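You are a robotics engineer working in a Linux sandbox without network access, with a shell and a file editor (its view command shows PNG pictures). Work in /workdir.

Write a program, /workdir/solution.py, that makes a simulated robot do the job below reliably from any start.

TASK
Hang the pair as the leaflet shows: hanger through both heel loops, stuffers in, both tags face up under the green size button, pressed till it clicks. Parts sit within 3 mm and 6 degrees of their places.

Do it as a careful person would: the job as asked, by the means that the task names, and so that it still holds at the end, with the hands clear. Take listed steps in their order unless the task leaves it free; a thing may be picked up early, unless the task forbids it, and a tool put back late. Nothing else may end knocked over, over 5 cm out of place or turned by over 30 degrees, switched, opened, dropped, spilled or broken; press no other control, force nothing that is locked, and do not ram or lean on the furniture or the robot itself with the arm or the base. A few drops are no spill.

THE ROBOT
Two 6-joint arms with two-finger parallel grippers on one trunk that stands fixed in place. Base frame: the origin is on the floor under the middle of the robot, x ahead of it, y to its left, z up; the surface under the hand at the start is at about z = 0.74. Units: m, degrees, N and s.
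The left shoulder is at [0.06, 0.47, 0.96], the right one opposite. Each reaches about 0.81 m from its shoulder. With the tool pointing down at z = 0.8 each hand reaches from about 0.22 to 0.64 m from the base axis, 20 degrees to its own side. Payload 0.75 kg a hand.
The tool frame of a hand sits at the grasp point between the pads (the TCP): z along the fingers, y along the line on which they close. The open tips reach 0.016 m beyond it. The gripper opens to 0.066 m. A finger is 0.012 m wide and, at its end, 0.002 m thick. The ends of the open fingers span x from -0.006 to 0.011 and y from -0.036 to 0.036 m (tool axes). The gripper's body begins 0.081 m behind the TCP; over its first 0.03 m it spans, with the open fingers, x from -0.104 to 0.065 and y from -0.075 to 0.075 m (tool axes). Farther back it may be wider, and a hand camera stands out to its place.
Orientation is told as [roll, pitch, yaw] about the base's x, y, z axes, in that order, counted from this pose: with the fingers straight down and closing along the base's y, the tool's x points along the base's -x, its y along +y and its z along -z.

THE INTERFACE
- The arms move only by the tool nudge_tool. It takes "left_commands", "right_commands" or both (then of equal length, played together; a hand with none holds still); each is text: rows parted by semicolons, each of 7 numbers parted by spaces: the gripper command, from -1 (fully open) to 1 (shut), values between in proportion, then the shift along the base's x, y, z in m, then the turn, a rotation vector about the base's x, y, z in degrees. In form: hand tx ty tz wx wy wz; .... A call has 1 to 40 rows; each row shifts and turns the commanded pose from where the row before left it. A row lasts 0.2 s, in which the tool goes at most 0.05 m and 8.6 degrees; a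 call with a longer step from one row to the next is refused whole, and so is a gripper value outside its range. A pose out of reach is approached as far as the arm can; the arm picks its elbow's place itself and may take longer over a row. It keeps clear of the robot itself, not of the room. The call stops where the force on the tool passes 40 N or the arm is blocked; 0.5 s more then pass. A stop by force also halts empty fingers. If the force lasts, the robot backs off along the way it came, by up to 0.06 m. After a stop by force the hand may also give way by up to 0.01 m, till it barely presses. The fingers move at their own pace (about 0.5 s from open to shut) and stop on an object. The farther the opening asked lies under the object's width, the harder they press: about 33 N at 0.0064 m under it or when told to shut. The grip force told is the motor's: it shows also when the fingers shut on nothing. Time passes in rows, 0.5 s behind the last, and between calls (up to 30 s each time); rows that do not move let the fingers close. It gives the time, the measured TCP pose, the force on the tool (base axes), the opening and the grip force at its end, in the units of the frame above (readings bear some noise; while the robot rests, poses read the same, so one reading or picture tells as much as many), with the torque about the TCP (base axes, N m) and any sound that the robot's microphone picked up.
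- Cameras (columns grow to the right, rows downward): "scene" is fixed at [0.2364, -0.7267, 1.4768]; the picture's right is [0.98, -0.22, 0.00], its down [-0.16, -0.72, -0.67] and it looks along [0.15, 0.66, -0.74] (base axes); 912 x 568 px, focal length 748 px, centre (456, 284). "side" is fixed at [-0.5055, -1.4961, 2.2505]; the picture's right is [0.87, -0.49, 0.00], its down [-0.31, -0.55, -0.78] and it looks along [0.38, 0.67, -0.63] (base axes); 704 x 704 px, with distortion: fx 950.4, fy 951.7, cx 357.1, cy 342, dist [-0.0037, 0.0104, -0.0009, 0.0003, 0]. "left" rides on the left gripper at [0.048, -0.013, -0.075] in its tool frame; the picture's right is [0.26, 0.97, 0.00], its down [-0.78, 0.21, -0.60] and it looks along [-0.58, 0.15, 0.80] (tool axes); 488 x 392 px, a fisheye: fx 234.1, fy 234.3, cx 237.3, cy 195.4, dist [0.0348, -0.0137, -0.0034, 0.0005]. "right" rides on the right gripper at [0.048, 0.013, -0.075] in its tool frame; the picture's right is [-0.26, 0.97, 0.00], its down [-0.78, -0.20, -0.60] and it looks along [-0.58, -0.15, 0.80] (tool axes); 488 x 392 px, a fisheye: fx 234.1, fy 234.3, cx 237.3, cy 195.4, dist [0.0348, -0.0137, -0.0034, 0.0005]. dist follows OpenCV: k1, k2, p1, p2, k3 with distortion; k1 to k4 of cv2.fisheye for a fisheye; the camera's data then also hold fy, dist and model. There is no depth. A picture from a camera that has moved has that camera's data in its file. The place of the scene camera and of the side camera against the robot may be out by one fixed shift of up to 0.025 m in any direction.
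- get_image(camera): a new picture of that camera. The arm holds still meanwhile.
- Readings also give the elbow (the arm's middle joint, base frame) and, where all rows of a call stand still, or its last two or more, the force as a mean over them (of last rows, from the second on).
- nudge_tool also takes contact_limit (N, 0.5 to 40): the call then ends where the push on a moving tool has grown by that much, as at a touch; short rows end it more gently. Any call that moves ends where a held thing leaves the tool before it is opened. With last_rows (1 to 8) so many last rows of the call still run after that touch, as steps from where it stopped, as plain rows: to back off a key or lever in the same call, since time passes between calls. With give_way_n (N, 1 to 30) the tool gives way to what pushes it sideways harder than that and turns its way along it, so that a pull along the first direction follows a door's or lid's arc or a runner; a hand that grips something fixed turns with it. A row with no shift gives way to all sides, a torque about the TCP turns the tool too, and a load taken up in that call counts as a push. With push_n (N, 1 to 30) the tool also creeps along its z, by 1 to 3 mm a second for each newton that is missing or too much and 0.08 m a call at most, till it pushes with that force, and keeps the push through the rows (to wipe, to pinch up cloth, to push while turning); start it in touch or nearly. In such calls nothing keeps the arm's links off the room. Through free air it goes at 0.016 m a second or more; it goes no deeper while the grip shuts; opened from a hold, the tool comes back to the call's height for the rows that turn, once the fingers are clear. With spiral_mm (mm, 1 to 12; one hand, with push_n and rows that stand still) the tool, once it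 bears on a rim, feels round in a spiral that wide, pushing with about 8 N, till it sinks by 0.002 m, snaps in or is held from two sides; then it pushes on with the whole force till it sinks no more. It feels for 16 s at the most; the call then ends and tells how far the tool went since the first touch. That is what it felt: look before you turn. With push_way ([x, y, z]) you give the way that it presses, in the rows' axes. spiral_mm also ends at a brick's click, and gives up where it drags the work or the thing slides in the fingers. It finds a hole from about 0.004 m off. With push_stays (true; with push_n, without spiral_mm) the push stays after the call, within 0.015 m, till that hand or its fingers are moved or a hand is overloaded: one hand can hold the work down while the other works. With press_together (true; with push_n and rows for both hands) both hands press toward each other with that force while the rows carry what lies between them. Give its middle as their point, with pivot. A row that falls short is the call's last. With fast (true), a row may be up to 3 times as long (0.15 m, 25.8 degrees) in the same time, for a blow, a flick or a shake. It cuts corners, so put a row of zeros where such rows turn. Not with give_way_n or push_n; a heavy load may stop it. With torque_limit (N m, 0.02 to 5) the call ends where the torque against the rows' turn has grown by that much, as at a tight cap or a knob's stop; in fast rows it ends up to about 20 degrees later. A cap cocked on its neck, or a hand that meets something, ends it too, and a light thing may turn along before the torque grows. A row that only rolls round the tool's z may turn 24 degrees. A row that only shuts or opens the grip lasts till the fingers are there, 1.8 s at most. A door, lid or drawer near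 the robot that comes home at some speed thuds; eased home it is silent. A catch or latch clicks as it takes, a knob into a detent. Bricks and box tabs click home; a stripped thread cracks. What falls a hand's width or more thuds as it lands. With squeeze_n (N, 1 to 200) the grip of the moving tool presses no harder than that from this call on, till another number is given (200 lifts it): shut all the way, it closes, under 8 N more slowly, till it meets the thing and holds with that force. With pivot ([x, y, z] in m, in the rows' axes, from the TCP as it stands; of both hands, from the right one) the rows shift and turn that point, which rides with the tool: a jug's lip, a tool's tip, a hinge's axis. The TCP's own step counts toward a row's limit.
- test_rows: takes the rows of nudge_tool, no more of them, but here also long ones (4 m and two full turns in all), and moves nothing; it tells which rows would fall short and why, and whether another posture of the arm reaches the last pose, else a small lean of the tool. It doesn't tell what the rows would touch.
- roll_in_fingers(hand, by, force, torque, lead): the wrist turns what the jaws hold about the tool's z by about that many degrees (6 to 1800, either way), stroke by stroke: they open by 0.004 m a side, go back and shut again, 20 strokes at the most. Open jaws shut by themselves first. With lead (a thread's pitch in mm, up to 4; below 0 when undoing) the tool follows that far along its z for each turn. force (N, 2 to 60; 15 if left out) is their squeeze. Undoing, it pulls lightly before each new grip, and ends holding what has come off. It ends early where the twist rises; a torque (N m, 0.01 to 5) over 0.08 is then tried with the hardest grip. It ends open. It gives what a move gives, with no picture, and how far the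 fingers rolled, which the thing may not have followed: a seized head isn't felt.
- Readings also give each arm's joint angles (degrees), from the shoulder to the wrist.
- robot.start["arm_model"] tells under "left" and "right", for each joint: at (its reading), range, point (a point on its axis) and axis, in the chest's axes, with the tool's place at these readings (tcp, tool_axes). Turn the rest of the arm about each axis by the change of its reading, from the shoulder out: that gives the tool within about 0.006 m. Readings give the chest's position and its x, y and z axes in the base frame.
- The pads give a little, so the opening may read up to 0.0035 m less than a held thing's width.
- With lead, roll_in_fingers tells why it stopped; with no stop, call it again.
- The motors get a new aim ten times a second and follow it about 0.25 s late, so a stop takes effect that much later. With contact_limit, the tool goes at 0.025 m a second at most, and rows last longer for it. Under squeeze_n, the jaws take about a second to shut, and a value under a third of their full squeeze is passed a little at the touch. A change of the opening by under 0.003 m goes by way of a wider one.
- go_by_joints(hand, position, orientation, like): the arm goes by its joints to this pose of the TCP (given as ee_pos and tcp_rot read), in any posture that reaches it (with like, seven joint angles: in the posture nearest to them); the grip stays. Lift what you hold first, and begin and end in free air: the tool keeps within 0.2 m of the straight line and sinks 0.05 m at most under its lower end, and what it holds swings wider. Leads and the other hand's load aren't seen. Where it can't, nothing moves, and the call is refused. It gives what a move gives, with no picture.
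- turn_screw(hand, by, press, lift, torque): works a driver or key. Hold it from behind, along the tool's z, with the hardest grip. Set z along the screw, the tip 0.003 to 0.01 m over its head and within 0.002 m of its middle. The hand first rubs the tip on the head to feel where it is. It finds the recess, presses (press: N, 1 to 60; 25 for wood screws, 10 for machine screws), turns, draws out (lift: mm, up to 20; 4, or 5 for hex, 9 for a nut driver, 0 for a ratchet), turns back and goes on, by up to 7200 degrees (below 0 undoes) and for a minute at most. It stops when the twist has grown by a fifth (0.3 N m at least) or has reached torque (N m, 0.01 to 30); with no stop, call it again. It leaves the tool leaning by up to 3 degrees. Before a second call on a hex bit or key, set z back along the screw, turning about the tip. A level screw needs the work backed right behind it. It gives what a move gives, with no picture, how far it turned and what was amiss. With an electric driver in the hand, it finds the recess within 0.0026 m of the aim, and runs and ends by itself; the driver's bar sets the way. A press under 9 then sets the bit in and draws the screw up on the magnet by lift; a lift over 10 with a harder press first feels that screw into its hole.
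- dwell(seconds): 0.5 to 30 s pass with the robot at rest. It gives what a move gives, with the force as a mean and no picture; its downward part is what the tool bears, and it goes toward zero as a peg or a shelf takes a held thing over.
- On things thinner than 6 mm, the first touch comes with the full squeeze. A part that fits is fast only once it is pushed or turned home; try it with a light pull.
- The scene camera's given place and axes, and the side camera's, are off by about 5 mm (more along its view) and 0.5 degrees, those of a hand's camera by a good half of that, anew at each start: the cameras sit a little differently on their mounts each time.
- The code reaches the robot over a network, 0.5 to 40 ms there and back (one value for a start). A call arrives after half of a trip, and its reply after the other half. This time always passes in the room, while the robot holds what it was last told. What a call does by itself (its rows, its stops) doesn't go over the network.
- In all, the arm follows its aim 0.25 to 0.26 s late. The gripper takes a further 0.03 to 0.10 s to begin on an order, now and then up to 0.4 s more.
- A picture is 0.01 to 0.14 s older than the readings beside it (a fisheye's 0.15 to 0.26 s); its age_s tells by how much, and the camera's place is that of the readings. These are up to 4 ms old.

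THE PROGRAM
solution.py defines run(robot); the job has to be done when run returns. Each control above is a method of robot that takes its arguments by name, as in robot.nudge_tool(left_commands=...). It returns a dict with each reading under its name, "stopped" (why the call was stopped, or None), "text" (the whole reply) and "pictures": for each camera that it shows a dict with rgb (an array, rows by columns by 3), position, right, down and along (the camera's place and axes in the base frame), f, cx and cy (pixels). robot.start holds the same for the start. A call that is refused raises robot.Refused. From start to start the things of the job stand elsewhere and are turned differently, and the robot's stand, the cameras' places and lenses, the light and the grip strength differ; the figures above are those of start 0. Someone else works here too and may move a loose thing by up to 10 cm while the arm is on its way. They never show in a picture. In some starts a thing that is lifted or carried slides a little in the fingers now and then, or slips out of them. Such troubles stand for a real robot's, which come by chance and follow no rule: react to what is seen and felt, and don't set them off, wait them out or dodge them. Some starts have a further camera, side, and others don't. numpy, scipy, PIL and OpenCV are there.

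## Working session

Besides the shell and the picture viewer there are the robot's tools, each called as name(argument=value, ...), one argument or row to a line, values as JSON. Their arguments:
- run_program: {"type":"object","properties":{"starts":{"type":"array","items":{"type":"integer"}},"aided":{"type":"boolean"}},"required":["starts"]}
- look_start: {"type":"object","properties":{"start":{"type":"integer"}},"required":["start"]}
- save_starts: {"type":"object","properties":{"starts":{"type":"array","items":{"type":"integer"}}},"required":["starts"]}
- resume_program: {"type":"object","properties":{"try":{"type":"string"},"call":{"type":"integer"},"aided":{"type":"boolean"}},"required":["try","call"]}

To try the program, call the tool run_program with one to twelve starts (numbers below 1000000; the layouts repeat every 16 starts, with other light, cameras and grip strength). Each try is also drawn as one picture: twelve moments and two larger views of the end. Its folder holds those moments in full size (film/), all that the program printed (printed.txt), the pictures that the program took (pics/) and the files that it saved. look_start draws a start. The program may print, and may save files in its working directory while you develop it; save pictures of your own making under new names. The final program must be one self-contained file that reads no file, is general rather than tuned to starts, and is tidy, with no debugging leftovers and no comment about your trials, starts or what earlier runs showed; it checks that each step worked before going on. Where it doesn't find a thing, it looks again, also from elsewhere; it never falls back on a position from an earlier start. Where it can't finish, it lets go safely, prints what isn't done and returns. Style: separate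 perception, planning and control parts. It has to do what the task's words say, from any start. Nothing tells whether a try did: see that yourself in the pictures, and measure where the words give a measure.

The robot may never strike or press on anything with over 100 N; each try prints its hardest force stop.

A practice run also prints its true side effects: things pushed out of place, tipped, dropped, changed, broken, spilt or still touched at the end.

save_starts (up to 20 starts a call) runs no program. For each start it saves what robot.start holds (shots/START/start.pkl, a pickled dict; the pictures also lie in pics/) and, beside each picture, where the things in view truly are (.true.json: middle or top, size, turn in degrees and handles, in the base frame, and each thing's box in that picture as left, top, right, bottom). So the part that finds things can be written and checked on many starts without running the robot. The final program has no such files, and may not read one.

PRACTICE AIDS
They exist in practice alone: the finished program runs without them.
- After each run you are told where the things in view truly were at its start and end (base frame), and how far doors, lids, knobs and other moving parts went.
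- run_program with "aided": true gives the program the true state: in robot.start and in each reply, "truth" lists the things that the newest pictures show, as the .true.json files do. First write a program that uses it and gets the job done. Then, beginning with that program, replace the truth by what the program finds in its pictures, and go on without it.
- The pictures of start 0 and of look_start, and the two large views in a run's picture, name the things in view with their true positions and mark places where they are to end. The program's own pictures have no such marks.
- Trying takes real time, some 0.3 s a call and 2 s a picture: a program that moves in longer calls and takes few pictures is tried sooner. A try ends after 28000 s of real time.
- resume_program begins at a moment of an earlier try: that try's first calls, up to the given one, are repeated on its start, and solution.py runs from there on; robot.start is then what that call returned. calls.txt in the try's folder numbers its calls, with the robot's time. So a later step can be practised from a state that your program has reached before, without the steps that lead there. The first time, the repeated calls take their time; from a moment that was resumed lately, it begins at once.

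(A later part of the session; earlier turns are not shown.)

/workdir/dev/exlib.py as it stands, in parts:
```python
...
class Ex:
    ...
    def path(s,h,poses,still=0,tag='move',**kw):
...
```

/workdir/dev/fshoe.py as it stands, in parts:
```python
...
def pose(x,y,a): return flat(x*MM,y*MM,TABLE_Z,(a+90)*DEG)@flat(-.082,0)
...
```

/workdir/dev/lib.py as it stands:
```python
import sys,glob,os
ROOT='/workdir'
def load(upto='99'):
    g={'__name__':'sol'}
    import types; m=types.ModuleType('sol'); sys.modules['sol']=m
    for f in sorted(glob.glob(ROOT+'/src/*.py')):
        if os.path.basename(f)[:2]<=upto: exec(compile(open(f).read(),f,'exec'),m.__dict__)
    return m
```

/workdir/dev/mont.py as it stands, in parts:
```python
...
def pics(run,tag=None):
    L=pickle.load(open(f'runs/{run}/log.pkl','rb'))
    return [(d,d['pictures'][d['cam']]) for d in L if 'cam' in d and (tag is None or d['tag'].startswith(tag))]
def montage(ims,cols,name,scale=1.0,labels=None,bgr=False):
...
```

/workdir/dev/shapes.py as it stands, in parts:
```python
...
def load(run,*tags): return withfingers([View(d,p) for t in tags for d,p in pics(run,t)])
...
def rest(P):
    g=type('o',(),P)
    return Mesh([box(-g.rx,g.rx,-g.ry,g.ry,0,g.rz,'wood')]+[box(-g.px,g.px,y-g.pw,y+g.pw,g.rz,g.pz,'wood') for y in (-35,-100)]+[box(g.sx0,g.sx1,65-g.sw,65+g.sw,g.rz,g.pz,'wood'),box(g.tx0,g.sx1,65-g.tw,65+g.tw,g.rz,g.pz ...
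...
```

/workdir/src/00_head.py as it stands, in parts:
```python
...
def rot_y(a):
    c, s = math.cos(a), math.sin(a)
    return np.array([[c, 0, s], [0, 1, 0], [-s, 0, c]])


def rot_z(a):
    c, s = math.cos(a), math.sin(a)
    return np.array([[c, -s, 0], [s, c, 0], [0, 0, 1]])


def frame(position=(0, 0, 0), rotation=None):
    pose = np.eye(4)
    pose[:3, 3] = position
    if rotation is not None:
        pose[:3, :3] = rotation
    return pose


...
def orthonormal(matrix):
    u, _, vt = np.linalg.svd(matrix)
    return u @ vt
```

View /workdir/start0/pics/000_scene.png

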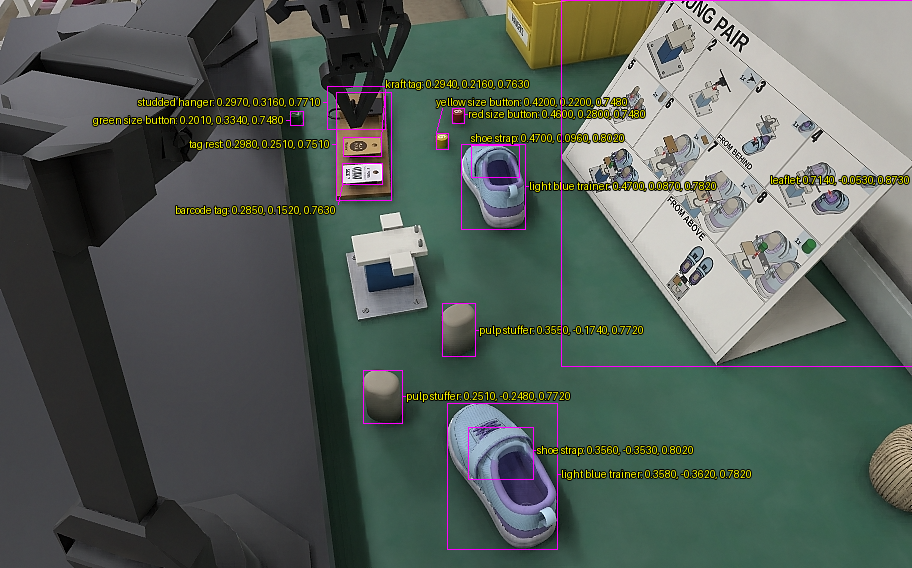

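```bash
cd /workdir && sed -n 24,90p dev/ba.py; cat dev/mont.py; cat dev/frest.py | head -50; python3 -c "
import pickle,numpy as np
np.set_printoptions(suppress=True,linewidth=200,precision=2)
P=pickle.load(open('v/rest.pkl','rb'))[0]; print({k:round(v,2) for k,v in P.items()})
P=pickle.load(open('v/shoe3.pkl','rb'))[0]; print({k:round(float(v),2) for k,v in P.items() if k[0] not in 'xyz'})
"; ls shots/0 shots/0/pics; head -c 1200 shots/0/pics/*scene.true.json
```

```text
def solve(views,build,P,free,widths=(6,4,3,2,1.5,1.2,1),reg=None,verbose=True,most=400,lm=0.0):
    """P dict of floats; free: name->sigma (prior about the start value)"""
    P0=dict(P); names=list(free); n=len(names); keys=list(dict.fromkeys(v.key for v in views))
    for w in widths:
        N=n+6*len(keys); H=np.zeros((N,N)); g=np.zeros(N); tot=0; ss=0; cnt=0
        Bs=[build(P,v) for v in views] if build.__code__.co_argcount==2 else None
        def verts(Q,v): return [apply(T,m.vertices) for m,T in (build(Q,v) if Bs else build(Q))]
        def jac(v):
            V0=verts(P,v); D=[np.zeros((len(x),3,n)) for x in V0]
            for j,k in enumerate(names):
                Q=dict(P); Q[k]+=0.01
                for d,a,b in zip(D,V0,verts(Q,v)): d[:,:,j]=(b-a)/0.01
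            return D
        if not Bs: B=build(P); D=jac(None)
        for iv,v in enumerate(views):
            if Bs: B=Bs[iv]; D=jac(v)
            O,bb=v.outlines(B,most=most); c=n+6*keys.index(v.key); idx=np.r_[np.arange(n),c+np.arange(6)]
            for o,(m,T),d in zip(O,bb,D):
                if not len(o): continue
                o.scan(int(2*w+2)); r,wt=o.matches(T,w); G=o.gradient(T)
                dp=d[o.edges[:,0]]*(1-o.share[:,:,None])+d[o.edges[:,1]]*o.share[:,:,None]
                J=np.c_[np.einsum('ni,nij->nj',G[:,:3]@v.pose[:3,:3].T,dp),-G]
                W=wt/max(w,1)**2
                H[np.ix_(idx,idx)]+=J.T@(J*W[:,None]); g[idx]+=J.T@(W*r); tot+=wt.sum(); ss+=(wt*r*r).sum(); cnt+=len(r)
        for key in keys:
            v=next(v for v in views if v.key==key); c=n+6*keys.index(key)
            e=inverse(v.pose)@v.prior; e=np.r_[e[:3,3],rotvec(e[:3,:3])]; L=1/np.repeat(v.sig,3)**2
            H[c:c+6,c:c+6]+=np.diag(L); g[c:c+6]+=L*e
        for j,k in enumerate(names): H[j,j]+=1/free[k]**2+lm; g[j]+=(P0[k]-P[k])/free[k]**2
        if reg:
            r0=reg(P); J=np.zeros((len(r0),n))
            for j,k in enumerate(names):
                Q=dict(P); Q[k]+=0.01; J[:,j]=(reg(Q)-r0)/0.01
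            H[:n,:n]+=J.T@J; g[:n]-=J.T@r0
        x=np.linalg.solve(H,g)
        for j,k in enumerate(names): P[k]+=x[j]
        for v in views:
            c=n+6*keys.index(v.key); v.pose=v.pose@frame(x[c:c+3],rot(x[c+3:c+6]))
        if verbose: print('w',w,'n',cnt,'weight %.2f rms %.2f'%(tot/cnt,(ss/tot)**.5),flush=True)
    sd=np.sqrt(np.diag(np.linalg.inv(H)))[:n]
    return dict(zip(names,sd))
def show(P,sd=None):
    print('  '.join('%s=%.2f%s'%(k,v,'(%.2f)'%sd[k] if sd and k in sd else '') for k,v in P.items()))
def overlay(v,B,scale=2,size=None,pad=12,gamma=1):
    O,bb=v.outlines(B,2.5,900); pts=[o.pixels for o in O if len(o)]
    if not pts: return np.zeros((10,10,3),np.uint8)
    px=np.vstack(pts); lo=np.maximum(px.min(0)-pad,0).astype(int); hi=np.minimum(px.max(0)+pad,(v.pic.width,v.pic.height)).astype(int)
    if size: scale=size/(hi-lo).max()
    im=cv2.resize(v.pic.rgb[lo[1]:hi[1],lo[0]:hi[0]],None,fx=scale,fy=scale,interpolation=cv2.INTER_CUBIC)
    if gamma!=1: im=(255*(im/255.)**gamma).astype(np.uint8)
    for o,(m,T) in zip(O,bb):
        if not len(o): continue
        o.scan(4); r,wt=o.matches(T,1.2)
        for p,w in zip((o.pixels-lo+.5)*scale-.5,wt): cv2.circle(im,(int(p[0]*16),int(p[1]*16)),16,(255,255,0) if w>0.3 else (255,0,0),-1,cv2.LINE_AA,4)
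    return im
import sys,pickle,cv2,numpy as np
def pics(run,tag=None):
    L=pickle.load(open(f'runs/{run}/log.pkl','rb'))
    return [(d,d['pictures'][d['cam']]) for d in L if 'cam' in d and (tag is None or d['tag'].startswith(tag))]
def montage(ims,cols,name,scale=1.0,labels=None,bgr=False):
    ims=[cv2.resize(i,None,fx=scale,fy=scale,interpolation=cv2.INTER_CUBIC) if scale!=1 else i.copy() for i in ims]
    H=max(i.shape[0] for i in ims); W=max(i.shape[1] for i in ims); rows=-(-len(ims)//cols)
    M=np.zeros((rows*H,cols*W,3),np.uint8)
    for k,i in enumerate(ims):
        if i.ndim==2: i=np.dstack([i]*3)
        M[k//cols*H:k//cols*H+i.shape[0],k%cols*W:k%cols*W+i.shape[1]]=i
        cv2.putText(M,str(labels[k] if labels else k),(k%cols*W+3,k//cols*H+16),0,0.5,(255,255,0),1,cv2.LINE_AA)
    cv2.imwrite(name,M if bgr else M[...,::-1])
if __name__=='__main__':
    P=pics(sys.argv[1],sys.argv[2]); montage([p['rgb'] for d,p in P],int(sys.argv[3]),'v/m.png',float(sys.argv[4]) if len(sys.argv)>4 else 1)
from shapes import *
views=load('005_start0','hanger','tags','button')
P={**pre(HANGER,'h_'),**pre(TAG,'t_'),**pre(REST,'r_'),**pre(dict(r0=9.5,r1=9.3,z1=14.,r2=8.,z2=16.),'b_')}
P.update(hx=17.,hy=65.,hz=22.,kx=20.,ky=-35.,cx=20.,cy=-100.,tz=22.,gx=201.,gy=334.,yx=420.,yy=220.,ex=460.,ey=280.,X=298.,Y=251.,A=-7.)
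def build(P):
    R=flat(P['X']*MM,P['Y']*MM,TABLE_Z,P['A']*DEG); T=sub(P,'t_'); b=sub(P,'b_'); f=lambda x,y,z:flat(x*MM,y*MM,z*MM)
    return [(rest(sub(P,'r_')),R),(hanger(sub(P,'h_')),R@f(P['hx'],P['hy'],P['hz'])),(tag(T,'kraft'),R@f(P['kx'],P['ky'],P['tz'])),(tag(T,'white'),R@f(P['cx'],P['cy'],P['tz'])),
      (button(b,'green'),f(P['gx'],P['gy'],740)),(button(b,'yellow'),f(P['yx'],P['yy'],740)),(button(b,'red'),f(P['ex'],P['ey'],740))]
if __name__=='__main__':
  for v in views: lock(v,build(P))
  solve(views,build,P,dict(hx=3,kx=3,cx=3),(8,6,4),most=200)
  F={k:2. for k in P}; F.update(X=.3,Y=.3,A=.3,gx=.3,gy=.3,yx=.2,yy=.2,ex=.2,ey=.2,r_ry=.01,r_rx=.1,t_tt=.01,b_z2=.2,tz=.2)
  for k in 'r_pw r_px r_pz r_sx0 r_sx1 r_sw r_tx0 r_tw'.split(): del F[k]
  sd=solve(views,build,P,F,(5,4,3,3,2,2,1.5,1.2,1,1),most=250); show(P,sd)
  pickle.dump((P,[v.pose for v in views]),open('v/rest.pkl','wb'))
  for v in views: print(v.cam,np.round(twist_between(v.prior@inverse(v.mount)@frame(v.mount[:3,3]*0),v.pose@inverse(v.mount))*np.repeat([1e3,1/DEG],3),1))
  B=build(P)
  montage([overlay(v,B[1:2],size=480) for v in views[:9]]+[overlay(v,B[2:4],size=480) for v in views[9:15]]+[overlay(v,B[5:6],size=400) for v in views[17:18]],4,'v/m.png')
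{'h_t': np.float64(3.49), 'h_bx': np.float64(17.99), 'h_bz': np.float64(1.46), 'h_br': np.float64(1.88), 'h_by': np.float64(60.1), 'h_tipz': np.float64(5.72), 'h_fx': np.float64(17.0), 'h_w': np.float64(22.14), 'h_sx': np.float64(-5.98), 'h_nx': np.float64(-16.04), 'h_nw': np.float64(8.1), 'h_ex': np.float64(-38.08), 'h_px': np.float64(-43.91), 'h_pw': np.float64(2.52), 'h_hy': np.float64(13.07), 'h_hr': np.float64(3.08), 'h_stx': np.float64(-28.18), 'h_sr': np.float64(3.41), 'h_sz': np.float64(13.91), 'h_st': np.float64(16.41), 'h_str': np.float64(2.45), 'h_kx': np.float64(-56.05), 'h_kr': np.float64(13.01), 'h_kt': np.float64(1.89), 'h_kz': np.float64(1.55), 'h_ke': np.float64(-50.18), 't_x0': np.float64(-48.88), 't_x1': np.float64(9.23), 't_w': np.float64(20.06), 't_cr': np.float64(2.19), 't_hr': np.float64(4.33), 't_dx': np.float64(-24.81), 't_dr': np.float64(13.28), 't_tt': np.float64(0.99), 'r_rx': np.float64(39.79), 'r_ry': np.float64(130.0), 'r_rz': np.float64(7.68), 'r_pw': 8.0, 'r_px': 22.0, 'r_pz': 22.0, 'r_sx0': -40.0, 'r_sx1': 33.0, 'r_sw': 7.0, 'r_tx0': 25.0, 'r_tw': 20.0, 'b_r0': np.float64(9.32), 'b_r1': np.float64(9.29), 'b_z1': np.float64(15.6), 'b_r2': np.float64(8.52), 'b_z2': np.float64(16.01), 'hx': np.float64(17.16), 'hy': np.float64(65.01), 'hz': np.float64(22.32), 'kx': np.float64(19.89), 'ky': np.float64(-35.35), 'cx': np.float64(19.94), 'cy': np.float64(-100.36), 'tz': np.float64(22.15), 'gx': np.float64(201.06), 'gy': np.float64(333.99), 'yx': np.float64(420.03), 'yy': np.float64(220.01), 'ex': np.float64(460.04), 'ey': np.float64(280.1), 'X': np.float64(297.85), 'Y': np.float64(250.85), 'A': np.float64(-7.38)}
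{'lz': 74.85, 'lr': 7.82, 'lt': 1.0, 'lw': 4.8, 'tx': 5.73, 'tz': 45.29, 'sw': 9.0, 'stl': 0.38, 'lx': 0.0, 'ly': 0.0, 'sx0': 92.98, 'sy0': -30.54, 'sz_0': 35.18, 'sx1': 92.58, 'sy1': -30.64, 'sz_1': 60.32, 'sx2': 93.67, 'sy2': -18.09, 'sz_2': 73.15, 'sx3': 96.55, 'sy3': 0.9, 'sz_3': 75.14, 'sx4': 94.15, 'sy4': 20.61, 'sz_4': 71.47, 'sx5': 91.55, 'sy5': 32.16, 'sz_5': 59.23, 'sx6': 91.86, 'sy6': 34.94, 'sz_6': 37.14, 'lpx0': 4.87, 'lpz0': 43.64, 'lpx1': 4.11, 'lpz1': 60.59, 'lpx2': -3.45, 'lpz2': 67.55, 'lpx3': -6.35, 'lpz3': 70.42, 'lpx4': -7.07, 'lpz4': 76.99, 'lpx5': -2.62, 'lpz5': 82.15, 'lpx6': 3.41, 'lpz6': 81.63, 'lpx7': 6.56, 'lpz7': 77.4, 'lpx8': 7.65, 'lpz8': 69.63, 'lpx9': 8.39, 'lpz9': 58.09, 'sa': 19.72, 'sb': 15.37, 'sp': 2.39, 'sd0': 3.47, 'sz0': 4.2, 'sdm': -0.13, 'sz1': 56.95, 'sd1': 1.33, 'sz2': 61.26, 'sd2': 4.9, 'AX': 339.99, 'AY': -563.9, 'AA': 164.78, 'BX': 497.81, 'BY': -72.23, 'BA': -119.39, 'SX': 420.27, 'SY': -300.68, 'SA': 109.06, 'JX': 360.0, 'JY': -160.0, 'JA': 0.0}
shots/0:
pics
start.pkl

shots/0/pics:
000_left.json
000_left.png
000_left.true.json
000_right.json
000_right.png
000_right.true.json
000_scene.json
000_scene.png
000_scene.true.json
000_side.json
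000_side.png
000_side.true.json
{"time_s": 0.0, "things": [{"name": "studded hanger", "centre": [0.297, 0.316, 0.771], "size": [0.124, 0.092, 0.019], "yaw": -97.0, "tilt": 0, "foot_top_z": [0.761, 0.78], "box": [327, 86, 385, 129]}, {"name": "kraft tag", "centre": [0.294, 0.216, 0.763], "size": [0.04, 0.058, 0.001], "yaw": -97.0, "tilt": 0, "foot_top_z": [0.762, 0.763], "box": [343, 137, 381, 156]}, {"name": "barcode tag", "centre": [0.285, 0.152, 0.763], "size": [0.04, 0.058, 0.001], "yaw": -97.0, "tilt": 0, "foot_top_z": [0.762, 0.763], "box": [342, 163, 382, 184]}, {"name": "light blue trainer", "centre": [0.358, -0.362, 0.782], "size": [0.072, 0.181, 0.083], "yaw": 13.0, "tilt": 0, "foot_top_z": [0.74, 0.823], "box": [447, 403, 557, 549]}, {"name": "pulp stuffer", "centre": [0.355, -0.174, 0.772], "size": [0.031, 0.04, 0.064], "yaw": 108.0, "tilt": 0, "foot_top_z": [0.74, 0.804], "box": [442, 303, 475, 356]}, {"name": "light blue trainer", "centre": [0.47, 0.087, 0.782], "size": [0.072, 0.181, 0.083], "yaw": 1.0, "tilt": 0, "foot_top_z": [0.74, 0.823], "box": [461, 144, 525, 229]}, {"name": "pulp stuffer", "centre": [0.251, -0.248, 0.772], "size": [0.031, 0.04, 0.064], "yaw": -116.0, "tilt": 0, "foot_top_z": 
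```

```bash
cd /workdir && python3 -c "
import cv2
im=cv2.imread('v/leaf_rect.png'); print(im.shape)
cv2.imwrite('v/leaf_small.png',cv2.resize(im,None,fx=0.42,fy=0.42,interpolation=cv2.INTER_AREA))"
```

```text
(2665, 4100, 3)
```

View /workdir/v/leaf_small.png

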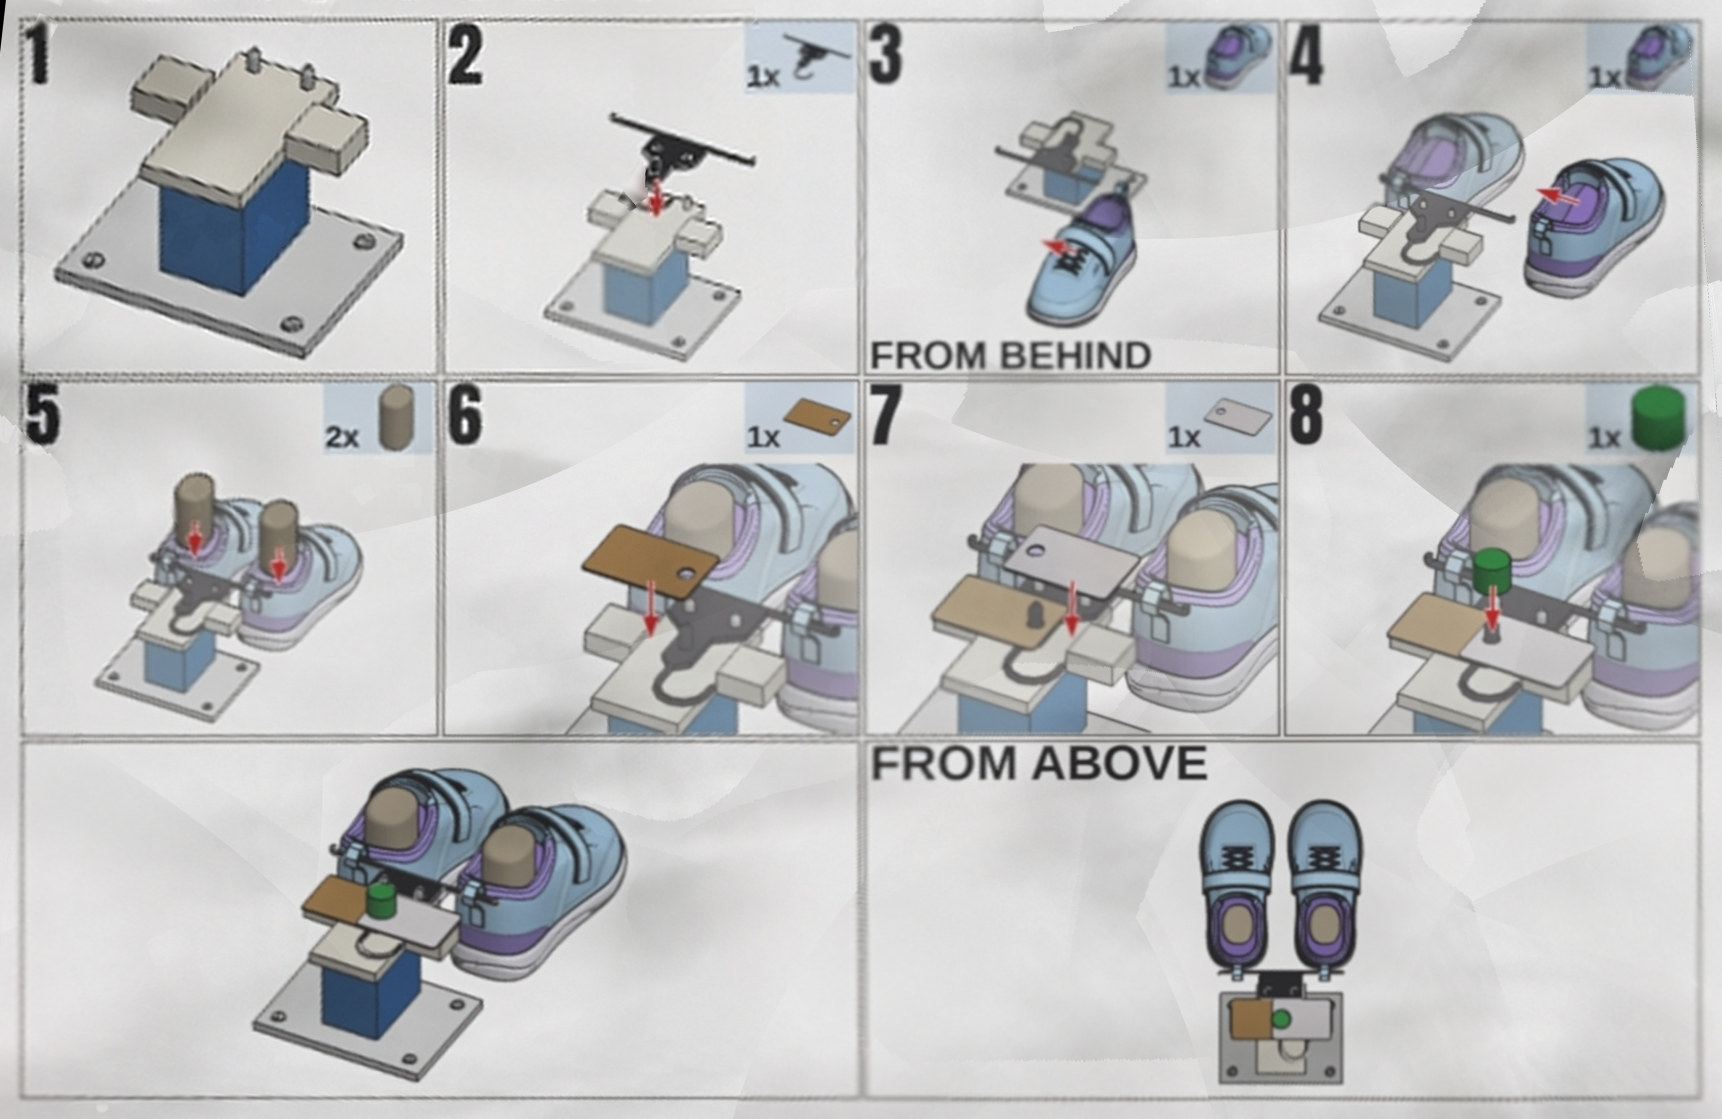

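```bash
cd /workdir && cat > src/10_arm.py <<'EOF'
# ======================================================================================
# Models: the arms
# ======================================================================================

SHOULDER = np.array([0.06, 0.47, 0.96])
UPPER_ARM = np.array([0.06, 0.0, 0.3])
FOREARM = 0.3
HAND_LENGTH = 0.1997
FULL_GAP = 0.066
FINGERTIP = np.array([3.6, 0.0, 15.0]) * MM
TOOL_DOWN = np.diag([-1.0, 1.0, -1.0])

# Joint ranges that the plans keep to.  The elbow's lower end keeps the arm short of full stretch.
JOINT_LOW = np.array([-135, -100, 30, -110, 12, -171]) * DEG
JOINT_HIGH = np.array([135, 66, 170, 110, 122, 171]) * DEG


class Linkage:
    """Kinematics of one arm: waist, shoulder, elbow, forearm roll, wrist bend, wrist roll."""

    def __init__(self, hand):
        self.side = 1 if hand == "left" else -1
        self.shoulder = SHOULDER * (1, self.side, 1)

    def chain(self, joints):
        """The elbow, the wrist, the joint axes and the tool's pose."""
        waist = rot_z(joints[0])
        upper = waist @ rot_y(joints[1])
        fore = upper @ rot_y(joints[2]) @ rot_z(joints[3])
        tool = fore @ rot_y(joints[4]) @ rot_z(joints[5])
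        elbow = self.shoulder + upper @ UPPER_ARM
        wrist = elbow + FOREARM * fore[:, 2]
        axes = np.array([UP, waist[:, 1], waist[:, 1], fore[:, 2], fore[:, 1], tool[:, 2]])
        return elbow, wrist, axes, frame(wrist + HAND_LENGTH * tool[:, 2], tool)

    def forward(self, joints):
        return self.chain(joints)[3]

    def jacobian(self, joints):
        elbow, wrist, axes, tool = self.chain(joints)
        arms = tool[:3, 3] - np.array([self.shoulder, self.shoulder, elbow, wrist, wrist, wrist])
        return np.c_[np.cross(axes, arms), axes].T

    def solve(self, poses):
        """Joint angles for one tool pose or an array of them; at full stretch if out of reach."""
        wrist = poses[..., :3, 3] - HAND_LENGTH * poses[..., :3, 2] - self.shoulder
        upper, crank = np.linalg.norm(UPPER_ARM), math.atan2(UPPER_ARM[0], UPPER_ARM[2])
        span = np.clip(np.linalg.norm(wrist, axis=-1), 0.02, upper + FOREARM - 1e-9)
        waist = np.arctan2(wrist[..., 1], wrist[..., 0])
        elbow = np.arccos((span ** 2 - upper ** 2 - FOREARM ** 2) / (2 * upper * FOREARM)) + crank
        shoulder = (np.arctan2(np.hypot(wrist[..., 0], wrist[..., 1]), wrist[..., 2]) - crank
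                    - np.arccos((span ** 2 + upper ** 2 - FOREARM ** 2) / (2 * upper * span)))
        cw, sw = np.cos(waist)[..., None], np.sin(waist)[..., None]
        cf, sf = np.cos(shoulder + elbow)[..., None], np.sin(shoulder + elbow)[..., None]
        out = cw * poses[..., 0, :3] + sw * poses[..., 1, :3]
        y = cw * poses[..., 1, :3] - sw * poses[..., 0, :3]
        x, z = cf * out - sf * poses[..., 2, :3], sf * out + cf * poses[..., 2, :3]
        return np.stack([waist, shoulder, elbow, np.arctan2(y[..., 2], x[..., 2]),
                         np.arccos(np.clip(z[..., 2], -1, 1)), np.arctan2(z[..., 1], -z[..., 0])], -1)


def joint_room(joints):
    """The least angle by which the joints lie inside their ranges."""
    return np.minimum(joints - JOINT_LOW, JOINT_HIGH - joints).min(axis=-1)


def read_pose(reply, hand):
    turn = Rotation.from_euler("xyz", reply[hand + "_tcp_rot"], degrees=True).as_matrix()
    return frame(reply[hand + "_ee_pos"], turn @ TOOL_DOWN)


def camera_mount(hand):
    """Nominal pose of a hand's camera in the tool frame."""
    side = 1 if hand == "left" else -1
    axes = np.array([[0.2559 * side, -0.7756, -0.5771],
                     [0.9667, 0.2053 * side, 0.1527 * side],
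                     [0.0, -0.5970, 0.8023]])
    return frame((0.048, -0.0125 * side, -0.075), orthonormal(axes))


EOF
python3 - <<'EOF'
import pickle,numpy as np
P=pickle.load(open('v/shoe3.pkl','rb'))[0]
for ax,n in (('x',6),('y',7),('z',5)):
    print(ax)
    for r in range(11): print('    ('+', '.join('%.1f'%(P['%s%d_%d'%(ax,r,k)]+0) for k in range(n))+'),')
d=pickle.load(open('shots/0/start.pkl','rb'))
p=d['pictures']['left']; print({k:v for k,v in p.items() if k!='rgb'})
print(d['arm_model']['left'])
print(d['text'][:1500])
EOF
```

```text
x
    (88.5, 83.1, 1.4, -1.5, -0.5, -0.3),
    (86.7, 84.0, 1.7, 1.0, -1.3, -0.1),
    (88.3, 82.4, -0.2, 0.3, -0.6, 0.1),
    (86.2, 77.9, -0.3, 2.1, -1.1, 0.3),
    (69.3, 67.1, 2.4, -1.7, -0.5, 0.3),
    (57.2, 48.0, -1.1, 0.6, 0.4, -0.1),
    (47.2, 38.0, 0.6, -2.0, -0.0, -0.4),
    (44.4, 37.1, -0.8, -1.6, -0.9, -0.3),
    (42.7, 34.4, 0.8, -1.1, 0.2, -0.2),
    (44.9, 30.0, 2.3, 0.9, 0.1, 0.3),
    (48.0, 31.5, 0.0, -1.5, 0.0, 0.0),
y
    (32.7, 6.1, 5.7, -1.6, -1.0, 0.7, 0.8),
    (38.3, 2.5, 7.1, -1.7, 0.2, -0.4, -1.2),
    (36.1, 2.0, 6.6, -2.2, 0.3, -0.6, -1.1),
    (34.9, 1.1, 5.0, -2.9, 0.0, -0.3, -1.6),
    (34.1, 3.5, 5.7, 1.0, 0.3, 0.2, -1.1),
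    (29.8, 2.1, 7.9, 0.8, 0.1, -0.1, -0.2),
    (28.1, -0.7, 0.8, -0.6, 0.2, 0.2, 0.2),
    (28.5, 0.5, 1.1, 0.2, -0.1, 0.3, -0.1),
    (23.3, 1.4, 1.1, 0.2, -0.1, -0.2, 0.3),
    (21.2, 0.9, 2.2, 0.4, -0.3, 0.0, -0.2),
    (21.6, 0.0, 2.4, 0.0, 0.0, 0.0, 0.0),
z
    (3.2, 4.6, 1.6, 0.2, 0.2),
    (5.7, 2.3, 2.9, 1.8, 1.0),
    (19.5, -2.5, 3.1, 1.2, 0.1),
    (30.2, -3.0, 7.8, -2.8, -2.7),
    (39.4, 2.1, 3.7, -0.0, 0.4),
    (60.8, -1.6, -2.0, -2.4, 0.8),
    (66.6, 5.0, 7.2, -1.3, -2.0),
    (68.5, 6.9, 9.5, 1.0, -1.7),
    (73.7, 3.7, 7.1, 1.4, -1.3),
    (69.6, 4.3, 8.1, 0.9, -0.7),
    (20.0, 0.0, 0.0, 0.0, 0.0),
{'position': array([0.2862, 0.1052, 1.0597]), 'right': array([-0.2544,  0.967 ,  0.013 ]), 'down': array([0.7795, 0.1971, 0.5946]), 'along': array([ 0.5724,  0.1613, -0.8039]), 'f': 234.1, 'cx': 237.3, 'cy': 195.4, 'fy': 234.3, 'dist': array([ 0.0348, -0.0137, -0.0034,  0.0005]), 'model': 'fisheye', 'age_s': 0.253}
{'at': [52.14, 18.52, 0.0, 79.28, -0.08, 82.96, 52.01], 'range': [[-175.0, 175.0], [-104.0, 70.0], [0.0, 0.0], [2.0, 178.0], [-175.0, 175.0], [-105.0, 126.0], [-175.0, 175.0]], 'point': [[0.06, 0.47, -0.048], [0.06, 0.47, 0.0], [0.06, 0.47, 0.0], [0.1531, 0.3502, 0.2656], [0.2748, 0.1938, 0.2384], [0.3356, 0.1155, 0.2248], [0.3348, 0.1167, 0.1201]], 'axis': [[0.0, 0.0, -1.0], [0.7895, 0.6138, 0.0], [0.0, 0.0, 0.0], [0.7895, 0.6138, 0.0], [-0.6081, 0.7822, 0.1357], [0.7896, 0.6136, 0.0015], [0.007, -0.0114, 0.9999]], 'slides': [False, False, False, False, False, False, False], 'tcp': [0.3343, 0.1178, 0.0251], 'tool_axes': [[-1.0, 0.0016, 0.0062], [0.0017, 0.9999, 0.0113], [-0.0062, 0.0114, -0.9999]]}
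clock: 0.0
left_ee_pos: [0.3343, 0.1179, 0.985]
left_tcp_rot: [0.7, 0.4, -0.1]
left_contact_force: [0.0, 0.8, -0.7]
left_moment: [-0.09, 0.03, 0.01]
left_finger_gap: 0.0661
left_gripper_force: 0.0
left_joint angles: [52.1, 18.5, 0.0, 79.3, -0.1, 83.0, 52.0]
left_elbow: [0.1531, 0.3488, 1.2254]
right_ee_pos: [0.2686, -0.1099, 1.0719]
right_tcp_rot: [-0.5, 0.3, 0.0]
right_contact_force: [-0.4, -0.1, -1.2]
right_moment: [0.03, -0.04, -0.06]
right_finger_gap: 0.0659
right_gripper_force: 0.1
right_joint angles: [59.9, 11.8, 0.0, 72.4, 0.0, 96.4, 59.9]
right_elbow: [0.1222, -0.3689, 1.2381]
chest position: [-0.0, -0.0002, 0.9601]
chest axes: [[1.0, 0.0, 0.0], [0.0, 1.0, 0.0], [0.0, 0.0, 1.0]]
```

```bash
cd /workdir && python3 - <<'EOF'
import sys; sys.path.insert(0,'dev')
from mont import *
P=pics('005_start0','hanger')
ims=[p['rgb'] for d,p in P][:4]+[p['rgb'] for d,p in pics('005_start0','button')][:2]+[p['rgb'] for d,p in pics('005_start0','tags')][:3]
montage(ims,3,'v/m.png',1.2)
EOF
```

```text
(no output)
```

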